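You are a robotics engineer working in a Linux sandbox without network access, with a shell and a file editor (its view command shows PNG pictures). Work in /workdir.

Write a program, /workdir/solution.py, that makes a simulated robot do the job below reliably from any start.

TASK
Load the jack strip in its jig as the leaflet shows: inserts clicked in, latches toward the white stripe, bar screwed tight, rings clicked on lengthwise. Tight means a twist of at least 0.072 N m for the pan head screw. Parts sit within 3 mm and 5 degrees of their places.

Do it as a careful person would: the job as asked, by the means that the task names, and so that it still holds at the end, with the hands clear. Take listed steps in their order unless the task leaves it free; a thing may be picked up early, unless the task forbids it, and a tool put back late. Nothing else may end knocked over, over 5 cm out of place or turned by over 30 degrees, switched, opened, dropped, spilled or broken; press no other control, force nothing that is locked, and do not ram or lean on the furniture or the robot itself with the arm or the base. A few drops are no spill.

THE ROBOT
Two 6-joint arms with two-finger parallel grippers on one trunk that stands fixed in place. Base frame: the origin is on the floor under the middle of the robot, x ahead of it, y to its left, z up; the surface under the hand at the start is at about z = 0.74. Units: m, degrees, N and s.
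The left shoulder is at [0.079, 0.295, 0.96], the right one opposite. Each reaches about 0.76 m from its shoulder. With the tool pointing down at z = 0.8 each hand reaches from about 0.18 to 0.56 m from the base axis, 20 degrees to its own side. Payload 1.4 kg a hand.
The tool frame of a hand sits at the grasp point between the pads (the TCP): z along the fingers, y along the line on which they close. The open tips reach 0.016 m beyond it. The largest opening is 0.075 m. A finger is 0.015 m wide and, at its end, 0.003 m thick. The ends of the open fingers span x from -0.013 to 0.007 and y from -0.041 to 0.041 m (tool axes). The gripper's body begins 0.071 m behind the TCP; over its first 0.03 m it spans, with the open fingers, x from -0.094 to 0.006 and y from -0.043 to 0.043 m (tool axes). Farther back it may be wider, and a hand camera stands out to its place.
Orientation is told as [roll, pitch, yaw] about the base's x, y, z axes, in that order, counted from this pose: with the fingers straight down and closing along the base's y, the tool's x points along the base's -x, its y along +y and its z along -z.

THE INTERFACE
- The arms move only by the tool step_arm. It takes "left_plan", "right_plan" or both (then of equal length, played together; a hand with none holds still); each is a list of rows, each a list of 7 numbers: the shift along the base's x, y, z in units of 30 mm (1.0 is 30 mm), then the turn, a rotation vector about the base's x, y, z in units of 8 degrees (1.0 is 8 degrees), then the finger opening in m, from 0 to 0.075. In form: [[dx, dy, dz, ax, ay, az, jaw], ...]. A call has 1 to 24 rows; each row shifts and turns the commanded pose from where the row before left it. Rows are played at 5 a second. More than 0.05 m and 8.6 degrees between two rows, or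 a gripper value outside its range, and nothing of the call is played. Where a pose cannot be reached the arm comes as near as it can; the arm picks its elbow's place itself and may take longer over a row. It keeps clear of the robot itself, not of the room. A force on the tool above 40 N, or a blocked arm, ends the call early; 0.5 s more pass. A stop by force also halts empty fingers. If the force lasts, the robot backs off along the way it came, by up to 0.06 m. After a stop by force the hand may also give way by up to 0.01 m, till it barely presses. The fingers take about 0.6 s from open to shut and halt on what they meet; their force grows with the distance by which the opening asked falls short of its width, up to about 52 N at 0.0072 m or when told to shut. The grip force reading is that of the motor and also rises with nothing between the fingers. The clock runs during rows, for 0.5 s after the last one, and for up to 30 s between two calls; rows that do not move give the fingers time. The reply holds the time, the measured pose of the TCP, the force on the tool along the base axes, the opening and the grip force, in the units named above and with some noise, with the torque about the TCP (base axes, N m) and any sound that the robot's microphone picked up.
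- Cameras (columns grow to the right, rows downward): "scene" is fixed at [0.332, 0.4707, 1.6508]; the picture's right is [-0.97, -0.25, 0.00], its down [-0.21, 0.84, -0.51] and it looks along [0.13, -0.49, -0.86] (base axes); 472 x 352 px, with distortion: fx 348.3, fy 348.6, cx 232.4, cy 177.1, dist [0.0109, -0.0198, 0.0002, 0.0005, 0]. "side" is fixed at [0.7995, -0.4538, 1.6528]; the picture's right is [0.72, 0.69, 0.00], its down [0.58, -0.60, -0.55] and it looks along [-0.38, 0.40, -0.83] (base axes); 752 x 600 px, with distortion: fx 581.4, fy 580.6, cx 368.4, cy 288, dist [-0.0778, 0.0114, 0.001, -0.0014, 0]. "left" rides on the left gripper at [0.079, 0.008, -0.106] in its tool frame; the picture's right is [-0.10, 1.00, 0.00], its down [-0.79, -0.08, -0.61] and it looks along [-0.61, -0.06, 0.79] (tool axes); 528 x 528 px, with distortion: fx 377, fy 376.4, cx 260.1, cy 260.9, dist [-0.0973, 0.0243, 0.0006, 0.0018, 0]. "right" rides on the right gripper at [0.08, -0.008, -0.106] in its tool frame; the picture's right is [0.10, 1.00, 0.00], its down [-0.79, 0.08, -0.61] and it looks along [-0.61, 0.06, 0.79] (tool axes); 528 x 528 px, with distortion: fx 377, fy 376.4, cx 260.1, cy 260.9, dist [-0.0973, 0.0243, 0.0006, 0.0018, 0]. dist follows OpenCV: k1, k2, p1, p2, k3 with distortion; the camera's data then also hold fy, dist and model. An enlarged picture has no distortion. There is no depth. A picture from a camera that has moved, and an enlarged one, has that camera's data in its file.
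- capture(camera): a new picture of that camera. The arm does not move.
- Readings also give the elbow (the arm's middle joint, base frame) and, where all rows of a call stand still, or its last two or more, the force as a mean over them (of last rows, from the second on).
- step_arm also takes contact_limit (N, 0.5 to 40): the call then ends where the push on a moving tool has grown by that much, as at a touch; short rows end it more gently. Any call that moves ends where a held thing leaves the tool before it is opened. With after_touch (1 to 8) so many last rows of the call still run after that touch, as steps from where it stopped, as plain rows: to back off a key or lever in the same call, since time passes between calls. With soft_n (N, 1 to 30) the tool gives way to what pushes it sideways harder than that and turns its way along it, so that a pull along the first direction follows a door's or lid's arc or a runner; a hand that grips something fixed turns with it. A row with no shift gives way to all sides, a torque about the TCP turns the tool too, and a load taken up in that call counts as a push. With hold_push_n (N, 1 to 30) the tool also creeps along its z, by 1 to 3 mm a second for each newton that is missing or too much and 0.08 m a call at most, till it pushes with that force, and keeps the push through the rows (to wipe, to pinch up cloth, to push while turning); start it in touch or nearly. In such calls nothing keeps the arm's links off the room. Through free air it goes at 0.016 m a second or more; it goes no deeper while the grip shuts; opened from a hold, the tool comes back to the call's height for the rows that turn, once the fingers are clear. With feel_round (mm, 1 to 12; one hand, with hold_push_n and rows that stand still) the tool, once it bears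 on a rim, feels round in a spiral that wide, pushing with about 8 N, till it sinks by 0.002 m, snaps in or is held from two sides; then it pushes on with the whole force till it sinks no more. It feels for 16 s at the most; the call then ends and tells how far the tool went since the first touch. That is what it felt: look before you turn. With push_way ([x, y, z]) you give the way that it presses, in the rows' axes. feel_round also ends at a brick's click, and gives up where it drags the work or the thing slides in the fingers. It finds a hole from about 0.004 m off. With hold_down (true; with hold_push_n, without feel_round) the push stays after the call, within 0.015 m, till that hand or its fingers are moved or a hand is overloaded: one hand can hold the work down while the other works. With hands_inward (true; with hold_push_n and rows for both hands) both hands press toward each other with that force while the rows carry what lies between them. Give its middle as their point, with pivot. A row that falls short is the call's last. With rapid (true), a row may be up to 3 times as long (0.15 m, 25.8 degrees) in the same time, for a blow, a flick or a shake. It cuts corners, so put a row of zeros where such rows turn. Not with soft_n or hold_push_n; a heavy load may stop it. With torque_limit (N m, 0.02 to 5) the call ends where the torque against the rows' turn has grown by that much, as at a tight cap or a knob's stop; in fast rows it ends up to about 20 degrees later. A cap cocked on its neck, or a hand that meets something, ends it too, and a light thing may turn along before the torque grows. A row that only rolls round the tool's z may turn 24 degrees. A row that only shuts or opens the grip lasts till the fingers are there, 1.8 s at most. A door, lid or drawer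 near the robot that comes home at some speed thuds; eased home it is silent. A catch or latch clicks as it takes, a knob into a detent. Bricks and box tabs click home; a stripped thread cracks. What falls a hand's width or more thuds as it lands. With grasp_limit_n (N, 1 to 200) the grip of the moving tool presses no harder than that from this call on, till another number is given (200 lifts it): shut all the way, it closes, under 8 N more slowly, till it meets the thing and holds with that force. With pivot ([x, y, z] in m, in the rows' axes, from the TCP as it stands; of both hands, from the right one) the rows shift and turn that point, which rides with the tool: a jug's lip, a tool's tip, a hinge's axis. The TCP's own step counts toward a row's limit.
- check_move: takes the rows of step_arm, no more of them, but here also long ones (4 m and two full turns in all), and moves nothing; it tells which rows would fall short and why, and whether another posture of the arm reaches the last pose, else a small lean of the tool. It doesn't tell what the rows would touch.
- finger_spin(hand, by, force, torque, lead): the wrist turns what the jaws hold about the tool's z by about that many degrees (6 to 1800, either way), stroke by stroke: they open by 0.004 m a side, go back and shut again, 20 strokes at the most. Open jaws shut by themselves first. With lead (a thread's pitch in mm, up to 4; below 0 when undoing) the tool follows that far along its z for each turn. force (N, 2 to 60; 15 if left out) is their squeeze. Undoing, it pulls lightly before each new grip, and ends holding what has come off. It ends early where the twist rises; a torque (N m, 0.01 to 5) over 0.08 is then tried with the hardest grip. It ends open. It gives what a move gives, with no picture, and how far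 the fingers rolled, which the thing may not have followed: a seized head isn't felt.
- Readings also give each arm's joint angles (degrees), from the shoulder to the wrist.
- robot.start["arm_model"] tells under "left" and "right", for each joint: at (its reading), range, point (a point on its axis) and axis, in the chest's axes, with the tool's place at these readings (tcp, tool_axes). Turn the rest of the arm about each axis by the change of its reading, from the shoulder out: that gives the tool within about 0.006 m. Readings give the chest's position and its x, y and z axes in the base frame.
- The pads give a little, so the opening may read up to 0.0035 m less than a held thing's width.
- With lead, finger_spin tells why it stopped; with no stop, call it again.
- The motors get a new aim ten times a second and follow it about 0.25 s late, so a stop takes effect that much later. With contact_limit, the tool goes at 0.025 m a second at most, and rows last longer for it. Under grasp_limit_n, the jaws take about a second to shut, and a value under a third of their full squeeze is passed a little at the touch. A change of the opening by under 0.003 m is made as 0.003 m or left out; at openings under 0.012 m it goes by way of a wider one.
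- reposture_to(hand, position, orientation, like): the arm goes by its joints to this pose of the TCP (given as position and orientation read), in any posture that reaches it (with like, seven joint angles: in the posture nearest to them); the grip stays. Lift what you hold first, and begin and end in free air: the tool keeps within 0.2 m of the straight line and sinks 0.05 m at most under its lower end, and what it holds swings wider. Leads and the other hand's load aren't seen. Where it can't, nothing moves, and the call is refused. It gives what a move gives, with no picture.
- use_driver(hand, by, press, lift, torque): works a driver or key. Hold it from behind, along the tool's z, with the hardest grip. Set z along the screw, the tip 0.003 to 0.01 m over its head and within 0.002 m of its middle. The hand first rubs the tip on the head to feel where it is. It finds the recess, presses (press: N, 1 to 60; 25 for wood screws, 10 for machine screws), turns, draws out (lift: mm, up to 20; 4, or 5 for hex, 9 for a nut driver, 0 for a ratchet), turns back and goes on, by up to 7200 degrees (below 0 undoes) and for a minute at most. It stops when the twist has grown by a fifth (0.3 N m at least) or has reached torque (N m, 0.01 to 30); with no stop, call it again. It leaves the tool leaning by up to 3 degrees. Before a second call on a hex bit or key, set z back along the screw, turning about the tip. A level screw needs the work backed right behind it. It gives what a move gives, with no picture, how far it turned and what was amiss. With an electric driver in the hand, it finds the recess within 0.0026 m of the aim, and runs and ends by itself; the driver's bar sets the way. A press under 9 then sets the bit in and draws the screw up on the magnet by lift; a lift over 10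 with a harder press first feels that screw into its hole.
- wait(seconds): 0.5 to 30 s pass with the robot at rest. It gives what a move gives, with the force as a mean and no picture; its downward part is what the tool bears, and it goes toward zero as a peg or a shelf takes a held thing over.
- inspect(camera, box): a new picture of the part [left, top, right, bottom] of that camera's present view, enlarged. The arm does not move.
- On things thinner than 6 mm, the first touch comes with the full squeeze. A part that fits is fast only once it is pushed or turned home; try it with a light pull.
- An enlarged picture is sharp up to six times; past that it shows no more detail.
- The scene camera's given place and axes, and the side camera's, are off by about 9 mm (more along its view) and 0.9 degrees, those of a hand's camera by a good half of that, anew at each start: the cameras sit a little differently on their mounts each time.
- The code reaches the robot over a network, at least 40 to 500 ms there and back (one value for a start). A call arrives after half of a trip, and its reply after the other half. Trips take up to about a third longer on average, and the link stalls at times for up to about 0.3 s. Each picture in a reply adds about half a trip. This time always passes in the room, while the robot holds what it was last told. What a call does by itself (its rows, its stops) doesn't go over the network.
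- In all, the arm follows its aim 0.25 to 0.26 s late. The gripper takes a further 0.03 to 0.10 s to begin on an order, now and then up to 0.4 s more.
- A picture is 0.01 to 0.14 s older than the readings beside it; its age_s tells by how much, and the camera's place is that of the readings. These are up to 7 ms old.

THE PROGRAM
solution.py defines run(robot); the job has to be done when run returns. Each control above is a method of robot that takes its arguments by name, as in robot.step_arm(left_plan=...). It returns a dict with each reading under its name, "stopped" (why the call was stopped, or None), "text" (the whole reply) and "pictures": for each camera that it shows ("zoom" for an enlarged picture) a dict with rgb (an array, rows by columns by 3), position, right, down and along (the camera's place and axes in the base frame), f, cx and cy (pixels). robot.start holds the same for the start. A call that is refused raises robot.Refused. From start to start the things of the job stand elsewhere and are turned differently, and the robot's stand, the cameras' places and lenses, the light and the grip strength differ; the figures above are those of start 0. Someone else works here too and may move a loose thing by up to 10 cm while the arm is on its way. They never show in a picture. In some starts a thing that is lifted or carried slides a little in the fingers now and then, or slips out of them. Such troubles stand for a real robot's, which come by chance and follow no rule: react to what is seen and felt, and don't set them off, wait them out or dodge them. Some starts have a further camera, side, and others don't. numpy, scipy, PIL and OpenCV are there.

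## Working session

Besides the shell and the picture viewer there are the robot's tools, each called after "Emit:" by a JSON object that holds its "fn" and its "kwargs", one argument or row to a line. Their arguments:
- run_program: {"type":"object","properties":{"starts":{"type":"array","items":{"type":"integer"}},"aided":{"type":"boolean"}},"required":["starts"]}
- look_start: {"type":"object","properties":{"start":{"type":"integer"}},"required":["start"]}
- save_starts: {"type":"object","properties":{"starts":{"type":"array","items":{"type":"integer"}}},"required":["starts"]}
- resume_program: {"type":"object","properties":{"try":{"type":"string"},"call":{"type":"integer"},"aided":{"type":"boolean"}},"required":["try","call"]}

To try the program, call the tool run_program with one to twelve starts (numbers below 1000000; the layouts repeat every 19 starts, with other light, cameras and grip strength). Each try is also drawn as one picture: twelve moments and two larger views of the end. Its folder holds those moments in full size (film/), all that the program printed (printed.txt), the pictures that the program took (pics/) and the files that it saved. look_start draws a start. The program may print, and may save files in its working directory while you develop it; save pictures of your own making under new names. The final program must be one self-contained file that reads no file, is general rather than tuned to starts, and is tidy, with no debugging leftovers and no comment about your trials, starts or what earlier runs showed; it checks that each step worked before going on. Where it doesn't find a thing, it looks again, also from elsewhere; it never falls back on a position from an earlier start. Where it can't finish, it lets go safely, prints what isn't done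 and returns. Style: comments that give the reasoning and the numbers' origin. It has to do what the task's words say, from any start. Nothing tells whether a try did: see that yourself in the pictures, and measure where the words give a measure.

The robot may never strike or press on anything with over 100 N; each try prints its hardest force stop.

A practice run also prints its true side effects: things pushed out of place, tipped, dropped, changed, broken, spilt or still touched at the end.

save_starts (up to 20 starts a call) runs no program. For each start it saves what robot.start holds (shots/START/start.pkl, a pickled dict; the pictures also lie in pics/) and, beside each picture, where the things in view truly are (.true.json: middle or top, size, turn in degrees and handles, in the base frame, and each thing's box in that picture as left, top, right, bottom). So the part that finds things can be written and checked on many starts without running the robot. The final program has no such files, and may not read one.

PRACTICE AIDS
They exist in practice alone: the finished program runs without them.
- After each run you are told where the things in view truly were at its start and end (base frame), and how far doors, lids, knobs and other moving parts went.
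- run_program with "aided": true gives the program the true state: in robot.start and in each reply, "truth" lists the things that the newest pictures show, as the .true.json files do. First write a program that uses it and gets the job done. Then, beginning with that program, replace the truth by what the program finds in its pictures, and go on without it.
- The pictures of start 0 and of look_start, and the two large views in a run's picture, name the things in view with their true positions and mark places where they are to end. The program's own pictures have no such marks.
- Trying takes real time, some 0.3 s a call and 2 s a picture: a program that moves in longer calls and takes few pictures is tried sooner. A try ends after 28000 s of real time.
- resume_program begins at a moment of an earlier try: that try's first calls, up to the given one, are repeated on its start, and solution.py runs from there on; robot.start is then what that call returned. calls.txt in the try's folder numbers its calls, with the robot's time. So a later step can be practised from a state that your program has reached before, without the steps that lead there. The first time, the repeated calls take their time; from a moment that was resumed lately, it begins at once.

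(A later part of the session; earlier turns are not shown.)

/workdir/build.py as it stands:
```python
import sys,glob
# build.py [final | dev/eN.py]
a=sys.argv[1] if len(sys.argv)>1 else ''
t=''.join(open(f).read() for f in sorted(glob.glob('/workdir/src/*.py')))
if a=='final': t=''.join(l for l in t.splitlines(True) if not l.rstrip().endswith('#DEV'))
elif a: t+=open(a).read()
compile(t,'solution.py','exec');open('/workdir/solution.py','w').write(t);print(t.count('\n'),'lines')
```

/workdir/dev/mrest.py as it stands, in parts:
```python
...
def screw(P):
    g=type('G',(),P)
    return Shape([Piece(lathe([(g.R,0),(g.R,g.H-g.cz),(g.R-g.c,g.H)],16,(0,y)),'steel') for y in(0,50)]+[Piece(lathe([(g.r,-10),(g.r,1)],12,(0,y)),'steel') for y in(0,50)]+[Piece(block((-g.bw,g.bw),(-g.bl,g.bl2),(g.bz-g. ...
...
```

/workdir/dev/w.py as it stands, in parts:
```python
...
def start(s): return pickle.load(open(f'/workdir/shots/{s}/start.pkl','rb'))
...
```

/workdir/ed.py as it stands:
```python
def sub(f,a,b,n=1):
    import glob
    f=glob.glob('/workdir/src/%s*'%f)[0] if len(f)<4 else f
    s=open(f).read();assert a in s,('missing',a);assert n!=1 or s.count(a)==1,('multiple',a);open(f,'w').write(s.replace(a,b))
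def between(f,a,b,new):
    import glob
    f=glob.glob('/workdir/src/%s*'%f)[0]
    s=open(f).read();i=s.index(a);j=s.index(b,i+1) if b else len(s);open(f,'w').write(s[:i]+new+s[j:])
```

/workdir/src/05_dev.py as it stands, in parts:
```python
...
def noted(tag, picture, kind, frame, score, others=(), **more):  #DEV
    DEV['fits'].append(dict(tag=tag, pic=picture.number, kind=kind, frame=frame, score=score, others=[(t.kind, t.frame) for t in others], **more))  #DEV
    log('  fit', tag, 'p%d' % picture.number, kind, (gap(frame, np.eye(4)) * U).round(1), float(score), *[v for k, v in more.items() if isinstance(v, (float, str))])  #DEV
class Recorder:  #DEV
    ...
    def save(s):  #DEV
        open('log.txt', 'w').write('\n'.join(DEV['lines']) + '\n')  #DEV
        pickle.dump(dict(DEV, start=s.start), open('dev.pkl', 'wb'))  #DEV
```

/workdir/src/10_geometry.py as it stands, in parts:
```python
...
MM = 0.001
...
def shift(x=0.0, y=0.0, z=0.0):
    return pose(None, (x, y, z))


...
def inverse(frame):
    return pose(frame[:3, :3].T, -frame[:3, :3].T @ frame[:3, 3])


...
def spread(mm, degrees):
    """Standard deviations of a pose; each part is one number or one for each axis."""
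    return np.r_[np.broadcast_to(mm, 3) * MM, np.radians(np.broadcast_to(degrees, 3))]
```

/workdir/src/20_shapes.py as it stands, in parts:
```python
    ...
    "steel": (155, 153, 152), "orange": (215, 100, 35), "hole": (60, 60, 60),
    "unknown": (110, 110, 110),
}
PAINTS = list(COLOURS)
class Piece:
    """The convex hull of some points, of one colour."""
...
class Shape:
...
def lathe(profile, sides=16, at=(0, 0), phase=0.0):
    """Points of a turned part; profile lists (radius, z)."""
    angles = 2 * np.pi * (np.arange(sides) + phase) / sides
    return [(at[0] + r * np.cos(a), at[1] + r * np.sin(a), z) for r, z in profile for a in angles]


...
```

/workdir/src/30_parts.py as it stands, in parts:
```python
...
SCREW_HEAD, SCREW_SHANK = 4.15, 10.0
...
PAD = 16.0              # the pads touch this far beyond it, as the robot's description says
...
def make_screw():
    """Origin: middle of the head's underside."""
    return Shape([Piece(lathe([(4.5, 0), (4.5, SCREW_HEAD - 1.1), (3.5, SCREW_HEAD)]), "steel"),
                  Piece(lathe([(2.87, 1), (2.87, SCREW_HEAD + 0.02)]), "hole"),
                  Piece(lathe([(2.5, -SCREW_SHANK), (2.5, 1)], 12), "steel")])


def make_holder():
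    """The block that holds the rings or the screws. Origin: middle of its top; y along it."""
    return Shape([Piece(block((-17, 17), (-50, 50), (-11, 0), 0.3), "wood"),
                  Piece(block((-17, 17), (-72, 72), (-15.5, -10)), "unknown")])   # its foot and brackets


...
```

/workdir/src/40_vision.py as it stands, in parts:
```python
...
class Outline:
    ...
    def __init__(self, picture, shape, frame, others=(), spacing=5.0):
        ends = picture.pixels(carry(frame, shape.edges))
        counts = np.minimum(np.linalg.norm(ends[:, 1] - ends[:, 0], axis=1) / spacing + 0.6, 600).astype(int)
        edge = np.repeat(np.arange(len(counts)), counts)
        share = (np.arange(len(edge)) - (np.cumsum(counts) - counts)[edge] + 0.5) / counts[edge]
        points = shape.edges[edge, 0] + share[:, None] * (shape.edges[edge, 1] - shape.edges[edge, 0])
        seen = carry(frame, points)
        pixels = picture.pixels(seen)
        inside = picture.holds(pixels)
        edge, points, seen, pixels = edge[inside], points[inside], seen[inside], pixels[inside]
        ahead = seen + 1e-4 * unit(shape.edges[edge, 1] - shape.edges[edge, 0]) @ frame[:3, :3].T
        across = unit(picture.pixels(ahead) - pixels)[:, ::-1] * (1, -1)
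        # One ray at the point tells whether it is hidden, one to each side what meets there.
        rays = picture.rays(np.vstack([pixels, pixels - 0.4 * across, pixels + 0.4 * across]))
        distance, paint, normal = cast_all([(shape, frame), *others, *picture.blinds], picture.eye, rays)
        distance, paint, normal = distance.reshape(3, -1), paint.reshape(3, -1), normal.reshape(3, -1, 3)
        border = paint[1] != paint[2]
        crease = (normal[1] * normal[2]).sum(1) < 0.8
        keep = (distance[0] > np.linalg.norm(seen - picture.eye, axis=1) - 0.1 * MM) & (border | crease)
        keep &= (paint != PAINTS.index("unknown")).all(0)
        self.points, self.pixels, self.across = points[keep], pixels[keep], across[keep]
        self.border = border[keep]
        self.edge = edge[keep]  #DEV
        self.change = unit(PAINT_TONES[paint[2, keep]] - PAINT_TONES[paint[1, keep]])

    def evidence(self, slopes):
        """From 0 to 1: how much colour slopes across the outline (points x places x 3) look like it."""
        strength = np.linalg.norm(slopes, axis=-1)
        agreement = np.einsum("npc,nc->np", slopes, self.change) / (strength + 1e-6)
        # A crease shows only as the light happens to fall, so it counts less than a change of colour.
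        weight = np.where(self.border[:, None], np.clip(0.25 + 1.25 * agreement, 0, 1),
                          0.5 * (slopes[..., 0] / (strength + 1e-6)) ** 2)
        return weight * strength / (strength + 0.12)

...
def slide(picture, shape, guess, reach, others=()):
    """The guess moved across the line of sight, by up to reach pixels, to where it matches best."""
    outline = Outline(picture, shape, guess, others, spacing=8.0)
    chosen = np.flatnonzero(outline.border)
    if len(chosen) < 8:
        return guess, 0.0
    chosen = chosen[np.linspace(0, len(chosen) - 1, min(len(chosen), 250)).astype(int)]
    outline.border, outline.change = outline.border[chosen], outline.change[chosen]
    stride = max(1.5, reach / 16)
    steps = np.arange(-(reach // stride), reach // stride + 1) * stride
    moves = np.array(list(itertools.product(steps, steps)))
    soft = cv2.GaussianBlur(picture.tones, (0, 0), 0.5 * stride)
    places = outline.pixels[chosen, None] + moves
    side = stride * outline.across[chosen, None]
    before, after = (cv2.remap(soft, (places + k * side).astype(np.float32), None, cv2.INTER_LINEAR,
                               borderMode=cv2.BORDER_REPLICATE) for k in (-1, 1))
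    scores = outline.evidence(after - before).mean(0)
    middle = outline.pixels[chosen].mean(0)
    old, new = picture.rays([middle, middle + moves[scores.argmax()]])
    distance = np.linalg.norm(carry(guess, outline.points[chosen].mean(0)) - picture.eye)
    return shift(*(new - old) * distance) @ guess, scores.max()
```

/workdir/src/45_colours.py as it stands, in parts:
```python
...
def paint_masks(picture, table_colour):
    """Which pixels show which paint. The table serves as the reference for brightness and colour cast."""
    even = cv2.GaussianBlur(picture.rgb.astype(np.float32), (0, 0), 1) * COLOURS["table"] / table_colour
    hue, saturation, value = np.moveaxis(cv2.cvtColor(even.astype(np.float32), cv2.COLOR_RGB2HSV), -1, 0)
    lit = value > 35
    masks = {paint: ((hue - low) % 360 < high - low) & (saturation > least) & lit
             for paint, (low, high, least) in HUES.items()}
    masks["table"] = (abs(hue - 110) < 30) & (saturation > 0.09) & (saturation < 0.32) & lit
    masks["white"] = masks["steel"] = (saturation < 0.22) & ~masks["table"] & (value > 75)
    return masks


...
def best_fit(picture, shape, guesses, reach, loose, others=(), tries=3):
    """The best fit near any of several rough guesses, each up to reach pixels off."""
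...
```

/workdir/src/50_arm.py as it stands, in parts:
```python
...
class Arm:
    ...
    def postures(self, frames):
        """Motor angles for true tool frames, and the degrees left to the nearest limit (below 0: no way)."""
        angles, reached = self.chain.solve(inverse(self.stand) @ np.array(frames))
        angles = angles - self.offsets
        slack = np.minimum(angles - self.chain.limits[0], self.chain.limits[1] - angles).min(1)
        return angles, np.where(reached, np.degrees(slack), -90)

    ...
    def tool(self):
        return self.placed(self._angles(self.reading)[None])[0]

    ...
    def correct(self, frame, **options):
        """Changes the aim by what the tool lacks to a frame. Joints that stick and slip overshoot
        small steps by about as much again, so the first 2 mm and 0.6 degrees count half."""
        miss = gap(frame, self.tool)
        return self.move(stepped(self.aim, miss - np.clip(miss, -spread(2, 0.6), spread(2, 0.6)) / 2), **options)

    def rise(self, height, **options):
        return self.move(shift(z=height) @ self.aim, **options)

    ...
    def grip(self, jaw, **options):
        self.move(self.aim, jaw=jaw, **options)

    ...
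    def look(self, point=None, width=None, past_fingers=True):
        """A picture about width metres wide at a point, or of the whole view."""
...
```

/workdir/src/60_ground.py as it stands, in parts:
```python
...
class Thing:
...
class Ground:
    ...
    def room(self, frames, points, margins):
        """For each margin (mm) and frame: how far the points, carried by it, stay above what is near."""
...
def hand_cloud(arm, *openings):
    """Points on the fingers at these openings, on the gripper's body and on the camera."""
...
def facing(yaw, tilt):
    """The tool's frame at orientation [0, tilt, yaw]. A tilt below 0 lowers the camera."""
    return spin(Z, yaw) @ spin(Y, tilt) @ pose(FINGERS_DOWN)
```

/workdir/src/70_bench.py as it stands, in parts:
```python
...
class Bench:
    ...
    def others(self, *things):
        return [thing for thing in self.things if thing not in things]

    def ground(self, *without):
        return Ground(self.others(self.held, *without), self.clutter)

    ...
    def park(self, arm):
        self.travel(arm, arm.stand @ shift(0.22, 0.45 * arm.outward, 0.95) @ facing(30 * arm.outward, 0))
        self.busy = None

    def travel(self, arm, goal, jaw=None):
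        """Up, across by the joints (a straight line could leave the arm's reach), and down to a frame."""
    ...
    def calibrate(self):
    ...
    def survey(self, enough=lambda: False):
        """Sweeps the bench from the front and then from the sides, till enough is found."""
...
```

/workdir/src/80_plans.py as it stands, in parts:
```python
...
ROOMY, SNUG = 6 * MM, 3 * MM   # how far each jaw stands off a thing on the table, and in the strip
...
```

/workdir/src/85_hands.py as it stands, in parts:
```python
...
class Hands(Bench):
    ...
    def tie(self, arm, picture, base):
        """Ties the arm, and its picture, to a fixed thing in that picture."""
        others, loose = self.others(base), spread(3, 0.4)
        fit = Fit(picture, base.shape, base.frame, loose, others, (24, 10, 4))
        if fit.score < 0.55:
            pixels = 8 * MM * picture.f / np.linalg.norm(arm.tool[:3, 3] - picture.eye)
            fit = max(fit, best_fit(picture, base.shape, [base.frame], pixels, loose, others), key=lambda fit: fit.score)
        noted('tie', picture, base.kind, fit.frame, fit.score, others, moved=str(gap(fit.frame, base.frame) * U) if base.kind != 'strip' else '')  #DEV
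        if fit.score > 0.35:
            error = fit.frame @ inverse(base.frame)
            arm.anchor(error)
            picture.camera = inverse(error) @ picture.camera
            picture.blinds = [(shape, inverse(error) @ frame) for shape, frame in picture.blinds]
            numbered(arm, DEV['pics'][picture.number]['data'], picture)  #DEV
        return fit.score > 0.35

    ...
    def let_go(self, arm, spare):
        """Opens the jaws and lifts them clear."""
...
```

View /workdir/pics/m.png

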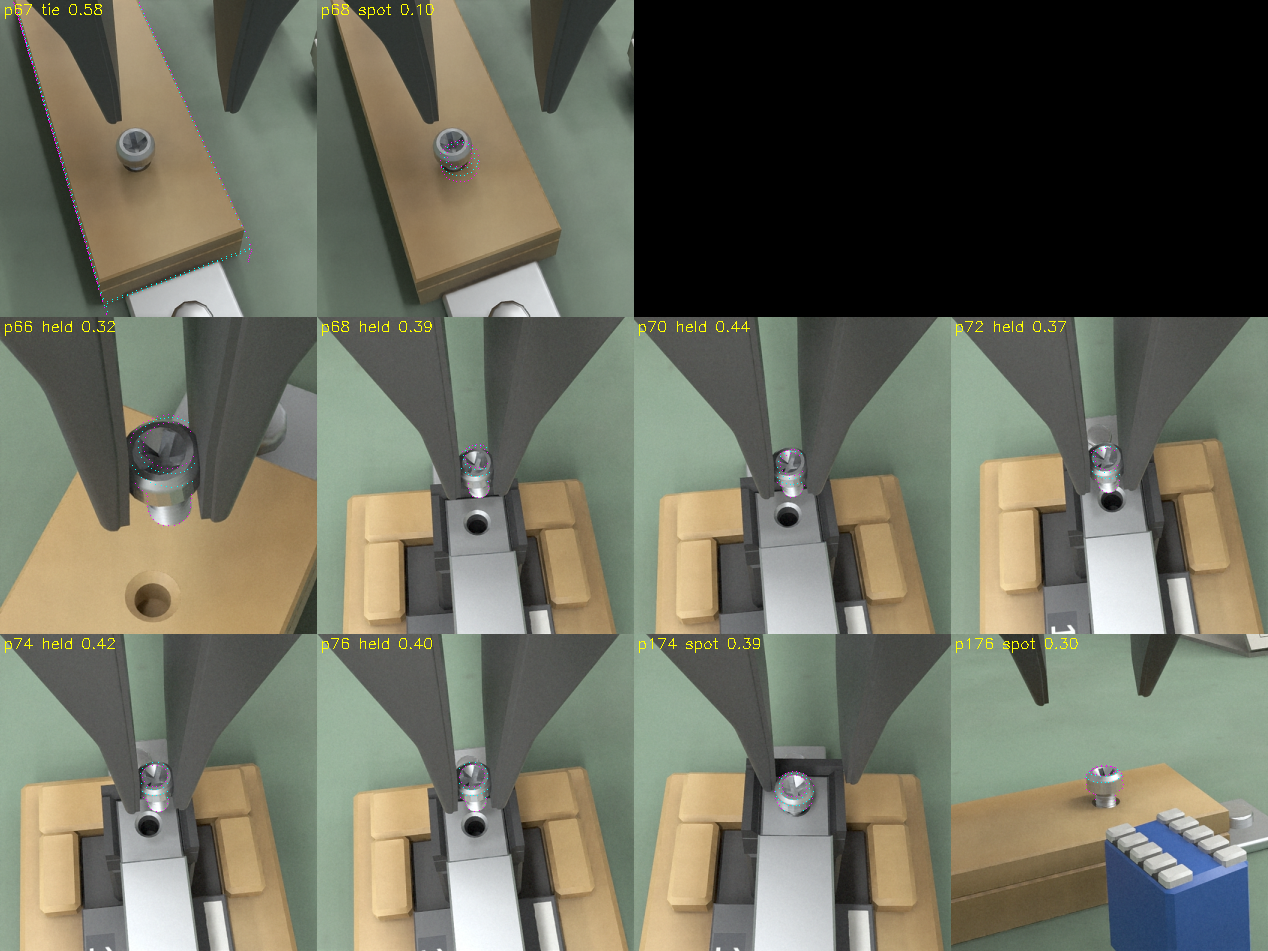

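```bash
cd /workdir
python3 - <<'EOF'
from ed import *
sub('20','''    "unknown": (110, 110, 110),''','''    "shiny": (150, 150, 150), "recess": (150, 150, 150), "unknown": (110, 110, 110),''')
between('30','    return Shape([Piece(lathe([(4.5, 0)','\n\ndef make_holder','''    return Shape([Piece(lathe([(4.5, 0), (4.5, SCREW_HEAD - 1.1), (3.5, SCREW_HEAD)], 20), "shiny"),
                  Piece(lathe([(2.87, 1), (2.87, SCREW_HEAD + 0.01)], 20), "recess"),
                  Piece(lathe([(2.5, -SCREW_SHANK), (2.5, 1)]), "shiny")])
''')
sub('40','''        self.border = border[keep]
''','''        # A mirroring face may be lighter or darker than its neighbour, but is hardly ever the same.
        self.shiny = (paint[1:, keep] == PAINTS.index("shiny")).any(0)
        self.border = border[keep] | self.shiny
''')
sub('40','''        return weight * strength / (strength + 0.12)''','''        return np.maximum(weight, self.shiny[:, None]) * strength / (strength + 0.12)''')
sub('40','''    outline.border, outline.change = outline.border[chosen], outline.change[chosen]''','''    outline.border, outline.shiny, outline.change = outline.border[chosen], outline.shiny[chosen], outline.change[chosen]''')
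sub('45','masks["white"] = masks["steel"] =','masks["white"] = masks["steel"] = masks["shiny"] =')
sub('85','others, loose = self.others(base), spread(3, 0.4)','others, loose = self.others(base), spread(3, (0.4, 0.4, 0.4 if base is self.strip else 5))')
EOF
cat > dev/e10.py <<'EOF'
def run(robot):
    robot=Recorder(robot);rng=np.random.default_rng(int(robot.start['left_position'][0]*1e4))
    try:
        b=Hands(robot);b.park(b.arms[1]);b.arms=b.arms[:1];b.calibrate();a=b.arms[0];b.survey()
        H=[t for t in b.things if t.kind=='holder'][0];print([t.kind for t in b.things]);b.things=[t for t in b.things if t.kind!='screw']
        S=[Thing('screw',H.frame@shift(y=y*MM,z=4.35*MM)) for y in(-25,25)];S.sort(key=lambda t:-t.frame[1,3]);b.things+=S;rel=[inverse(H.frame)@t.frame for t in S]
        def shot(tag,t):
            p=a.look(H.middle,.14);f=best_fit(p,H.shape,[H.frame],30,spread(5,(.5,.5,4)),b.others(H));H.frame=f.frame;noted('H',p,'holder',f.frame,f.score,b.others(H))
            for s,r in zip(S,rel): s.frame=H.frame@r if s is not b.held else a.tool@b.hold
            p=a.look(t.middle,.02);noted(tag,p,'screw',t.frame,0.,b.others(t))
        for t,yaw,tilt,force in((S[0],-100,-10,200),(S[0],0,-25,20),(S[1],0,-35,30)):
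            T=shift(*t.frame[:3,3]+[0,0,.002])@facing(yaw,tilt)@shift(z=-(PAD-(5 if tilt>-20 else 4))*MM);g=inverse(t.frame)@T
            if b.ground(t).room([T],hand_cloud(a,.02),[2])[0,0]<-.003 or a.postures([T])[1][0]<1: print('skip');continue
            b.travel(a,shift(z=.025)@T,jaw=.02);shot('holder',t);T=t.frame@g
            a.correct(shift(z=.01)@T,pace=10);a.correct(T,pace=5);shot('open',t);a.grip(0,rest=2,grasp_limit_n=force);shot('shut',t)
            b.held,b.hold=t,inverse(a.tool)@t.frame;T=a.tool;print(tilt,force,b.hold[:3,3]*1e3,a.opening,a.reply['left_grasp_force'])
            a.rise(.004,pace=3);shot('up4',t);a.grip(0,rest=2,grasp_limit_n=200);shot('hard',t);print(a.opening)
            if tilt==-35: a.rise(.02,pace=5);shot('up',t);a.rise(.06);shot('up',t);break
            a.rise(-.005,pace=3);b.let_go(a,ROOMY)
    except Trouble as e: print(e)
    finally: robot.save()
EOF
python3 build.py dev/e10.py
```

```text
1464 lines
```

Emit:
{"fn": "run_program", "kwargs": {
  "starts": [25,27,29,30],
  "aided": true
}}

```text
start 25: the program ran to its end; ended at 120 s after 84 calls; force stops 0; side effects: op screw1 is still touched; picture: runs/013_start25/film.png
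truly, at the start (base frame, m): cable support bar middle [0.559, 0.192, 0.746], turned -20.0 degrees; blue data jack middle [0.55, 0.316, 0.755], turned -82.0 degrees; yellow phone jack middle [0.584, -0.161, 0.755], turned -83.0 degrees; white coax coupler middle [0.399, 0.301, 0.757], turned -111.0 degrees; blue data jack middle [0.395, -0.273, 0.755], turned 11.0 degrees; green fiber coupler middle [0.425, -0.336, 0.756], turned -117.0 degrees; red alarm jack middle [0.45, 0.278, 0.755], turned 63.0 degrees; blue data jack middle [0.501, 0.316, 0.755], turned -121.0 degrees; white coax coupler middle [0.663, -0.201, 0.757], turned -53.0 degrees; yellow phone jack middle [0.482, -0.323, 0.755], turned -1.0 degrees; green fiber coupler middle [0.519, -0.217, 0.756], turned -127.0 degrees; pan head screw middle [0.6, 0.36, 0.757], turned -90.0 degrees; orange cable ring middle [0.6, -0.245, 0.762], turned 0.0 degrees; pan head screw middle [0.6, 0.31, 0.757], turned -90.0 degrees; orange cable ring middle [0.6, -0.295, 0.762], turned 0.0 degrees; cross screwdriver middle [0.489, -0.413, 0.755], turned -15.0 degrees
truly, at the end (base frame, m): cable support bar middle [0.559, 0.192, 0.746], turned -20.0 degrees; blue data jack middle [0.55, 0.316, 0.755], turned -82.0 degrees; yellow phone jack middle [0.584, -0.161, 0.755], turned -83.0 degrees; white coax coupler middle [0.399, 0.301, 0.757], turned -111.0 degrees; blue data jack middle [0.395, -0.273, 0.755], turned 11.0 degrees; green fiber coupler middle [0.425, -0.336, 0.756], turned -117.0 degrees; red alarm jack middle [0.45, 0.278, 0.755], turned 63.0 degrees; blue data jack middle [0.501, 0.316, 0.755], turned -121.0 degrees; white coax coupler middle [0.663, -0.201, 0.757], turned -53.0 degrees; yellow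 phone jack middle [0.482, -0.323, 0.755], turned -1.0 degrees; green fiber coupler middle [0.519, -0.217, 0.756], turned -127.0 degrees; pan head screw middle [0.6, 0.36, 0.757], turned -90.0 degrees; orange cable ring middle [0.6, -0.245, 0.762], turned 0.0 degrees; pan head screw middle [0.603, 0.31, 0.834], turned -90.0 degrees; orange cable ring middle [0.6, -0.295, 0.762], turned 0.0 degrees; cross screwdriver middle [0.489, -0.413, 0.755], turned -15.0 degrees
['strip', 'red', 'white', 'blue', 'bar', 'blue', 'holder', 'screw', 'screw']
skip
-25 20 [ 0.41 -2.01 15.24] 0.0081 42.1
0.0081
-35 30 [ 2.53 -0.59 15.05] 0.0078 42.1
0.0078

start 27: the program ran to its end; ended at 138 s after 88 calls; force stops 0; side effects: op screw1 is still touched; picture: runs/013_start27/film.png
truly, at the start (base frame, m): cable support bar middle [0.528, 0.209, 0.746], turned -7.0 degrees; blue data jack middle [0.366, 0.177, 0.755], turned -77.0 degrees; yellow phone jack middle [0.597, -0.125, 0.755], turned -57.0 degrees; white coax coupler middle [0.533, 0.35, 0.757], turned -103.0 degrees; blue data jack middle [0.355, -0.296, 0.755], turned 16.0 degrees; green fiber coupler middle [0.441, -0.35, 0.756], turned -95.0 degrees; red alarm jack middle [0.548, 0.313, 0.755], turned 88.0 degrees; blue data jack middle [0.358, 0.279, 0.755], turned -91.0 degrees; white coax coupler middle [0.41, -0.109, 0.757], turned -56.0 degrees; yellow phone jack middle [0.509, -0.242, 0.755], turned 4.0 degrees; green fiber coupler middle [0.548, -0.247, 0.756], turned -76.0 degrees; pan head screw middle [0.6, 0.36, 0.757], turned -90.0 degrees; orange cable ring middle [0.6, -0.245, 0.762], turned 0.0 degrees; pan head screw middle [0.6, 0.31, 0.757], turned -90.0 degrees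; orange cable ring middle [0.6, -0.295, 0.762], turned 0.0 degrees; cross screwdriver middle [0.675, -0.417, 0.755], turned 8.0 degrees
truly, at the end (base frame, m): cable support bar middle [0.528, 0.209, 0.746], turned -7.0 degrees; blue data jack middle [0.366, 0.177, 0.755], turned -77.0 degrees; yellow phone jack middle [0.597, -0.125, 0.755], turned -57.0 degrees; white coax coupler middle [0.533, 0.35, 0.757], turned -103.0 degrees; blue data jack middle [0.355, -0.296, 0.755], turned 16.0 degrees; green fiber coupler middle [0.441, -0.35, 0.756], turned -95.0 degrees; red alarm jack middle [0.548, 0.313, 0.755], turned 88.0 degrees; blue data jack middle [0.358, 0.279, 0.755], turned -91.0 degrees; white coax coupler middle [0.41, -0.109, 0.757], turned -56.0 degrees; yellow phone jack middle [0.509, -0.242, 0.755], turned 4.0 degrees; green fiber coupler middle [0.548, -0.247, 0.756], turned -76.0 degrees; pan head screw middle [0.6, 0.36, 0.757], turned -88.0 degrees; orange cable ring middle [0.6, -0.245, 0.762], turned 0.0 degrees; pan head screw middle [0.601, 0.309, 0.837], turned -90.0 degrees; orange cable ring middle [0.6, -0.295, 0.762], turned 0.0 degrees; jack strip middle [0.505, 0.0, 0.784], turned -90.0 degrees
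['strip', 'blue', 'blue', 'red', 'bar', 'white', 'holder', 'screw', 'screw', 'yellow', 'white']
skip
-25 20 [ 1.65 -1.78 15.77] 0.0078 41.9
0.0078
-35 30 [ 2.68 -1.08 15.35] 0.0078 42.4
0.0078

start 29: the program ran to its end; ended at 112 s after 83 calls; force stops 0; side effects: op screw1 is still touched; picture: runs/013_start29/film.png
truly, at the start (base frame, m): cable support bar middle [0.564, 0.213, 0.746], turned 2.0 degrees; blue data jack middle [0.481, 0.255, 0.755], turned -120.0 degrees; yellow phone jack middle [0.373, -0.193, 0.755], turned -69.0 degrees; white coax coupler middle [0.425, 0.336, 0.757], turned -53.0 degrees; blue data jack middle [0.478, -0.21, 0.755], turned 37.0 degrees; green fiber coupler middle [0.347, -0.276, 0.756], turned -101.0 degrees; red alarm jack middle [0.547, 0.302, 0.755], turned 85.0 degrees; blue data jack middle [0.491, 0.298, 0.755], turned -143.0 degrees; white coax coupler middle [0.42, -0.147, 0.757], turned -73.0 degrees; yellow phone jack middle [0.54, -0.346, 0.755], turned 9.0 degrees; green fiber coupler middle [0.412, -0.313, 0.756], turned -58.0 degrees; pan head screw middle [0.6, 0.36, 0.757], turned -90.0 degrees; orange cable ring middle [0.6, -0.245, 0.762], turned 0.0 degrees; orange cable ring middle [0.6, -0.295, 0.762], turned 0.0 degrees; jack strip middle [0.505, 0.0, 0.784], turned -90.0 degrees
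truly, at the end (base frame, m): cable support bar middle [0.564, 0.213, 0.746], turned 2.0 degrees; blue data jack middle [0.481, 0.255, 0.755], turned -120.0 degrees; yellow phone jack middle [0.373, -0.193, 0.755], turned -69.0 degrees; white coax coupler middle [0.425, 0.336, 0.757], turned -53.0 degrees; blue data jack middle [0.478, -0.21, 0.755], turned 37.0 degrees; green fiber coupler middle [0.347, -0.276, 0.756], turned -101.0 degrees; red alarm jack middle [0.547, 0.302, 0.755], turned 85.0 degrees; blue data jack middle [0.491, 0.298, 0.755], turned -143.0 degrees; white coax coupler middle [0.42, -0.147, 0.757], turned -73.0 degrees; yellow phone jack middle [0.54, -0.346, 0.755], turned 9.0 degrees; green fiber coupler middle [0.412, -0.313, 0.756], turned -58.0 degrees; pan head screw middle [0.6, 0.36, 0.757], turned -90.0 degrees; orange cable ring middle [0.6, -0.245, 0.762], turned 0.0 degrees; pan head screw middle [0.602, 0.31, 0.837], turned -90.0 degrees; orange cable ring middle [0.6, -0.295, 0.762], turned 0.0 degrees; jack strip middle [0.505, 0.0, 0.784], turned -90.0 degrees
['strip', 'blue', 'blue', 'red', 'bar', 'white', 'holder', 'screw', 'screw']
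skip
-25 20 [ 0.65 -0.74 14.94] 0.008 42.5
0.008
-35 30 [ 2.45 -0.92 13.9 ] 0.0077 42.4
0.008

start 30: the program ran to its end; ended at 126 s after 85 calls; force stops 0; side effects: op screw1 is still touched; picture: runs/013_start30/film.png
truly, at the start (base frame, m): cable support bar middle [0.525, 0.184, 0.746], turned -15.0 degrees; blue data jack middle [0.473, 0.253, 0.755], turned -116.0 degrees; yellow phone jack middle [0.382, -0.211, 0.755], turned -31.0 degrees; white coax coupler middle [0.424, 0.305, 0.757], turned -87.0 degrees; blue data jack middle [0.484, -0.215, 0.755], turned -24.0 degrees; green fiber coupler middle [0.465, -0.345, 0.756], turned -76.0 degrees; red alarm jack middle [0.529, 0.261, 0.755], turned 121.0 degrees; blue data jack middle [0.489, 0.312, 0.755], turned -128.0 degrees; white coax coupler middle [0.417, -0.264, 0.757], turned -117.0 degrees; yellow phone jack middle [0.465, -0.264, 0.755], turned 15.0 degrees; green fiber coupler middle [0.529, -0.22, 0.756], turned -121.0 degrees; pan head screw middle [0.6, 0.36, 0.757], turned -90.0 degrees; orange cable ring middle [0.6, -0.245, 0.762], turned 0.0 degrees; pan head screw middle [0.6, 0.31, 0.757], turned -90.0 degrees; orange cable ring middle [0.6, -0.295, 0.762], turned 0.0 degrees; cross screwdriver middle [0.553, -0.429, 0.755], turned 13.0 degrees
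truly, at the end (base frame, m): cable support bar middle [0.525, 0.184, 0.746], turned -15.0 degrees; blue data jack middle [0.473, 0.253, 0.755], turned -116.0 degrees; yellow phone jack middle [0.382, -0.211, 0.755], turned -31.0 degrees; white coax coupler middle [0.424, 0.305, 0.757], turned -87.0 degrees; blue data jack middle [0.484, -0.215, 0.755], turned -24.0 degrees; green fiber coupler middle [0.465, -0.345, 0.756], turned -76.0 degrees; red alarm jack middle [0.529, 0.261, 0.755], turned 121.0 degrees; blue data jack middle [0.489, 0.312, 0.755], turned -128.0 degrees; white coax coupler middle [0.417, -0.264, 0.757], turned -117.0 degrees; yellow phone jack middle [0.465, -0.264, 0.755], turned 15.0 degrees; green fiber coupler middle [0.529, -0.22, 0.756], turned -121.0 degrees; pan head screw middle [0.6, 0.36, 0.757], turned -91.0 degrees; orange cable ring middle [0.6, -0.245, 0.762], turned 0.0 degrees; pan head screw middle [0.601, 0.31, 0.836], turned -90.0 degrees; orange cable ring middle [0.6, -0.295, 0.762], turned 0.0 degrees; jack strip middle [0.505, 0.0, 0.784], turned -90.0 degrees
['strip', 'blue', 'blue', 'red', 'bar', 'white', 'holder', 'screw', 'screw']
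skip
-25 20 [ 1.11 -0.62 15.05] 0.0078 41.4
0.0078
-35 30 [ 3.37 -0.88 15.01] 0.0078 41.9
0.0078
```

```bash
cd /workdir && ls && wc -l src/*.py
```

```text
build.py
dev
ed.py
mont.py
old
pics
runs
shots
solution.py
src
start0
tr.py
    9 src/00_head.py
   34 src/05_dev.py
   66 src/10_geometry.py
  129 src/20_shapes.py
  168 src/30_parts.py
  176 src/40_vision.py
   45 src/45_colours.py
  224 src/50_arm.py
   79 src/60_ground.py
  243 src/70_bench.py
  102 src/80_plans.py
  168 src/85_hands.py
 1443 total
```

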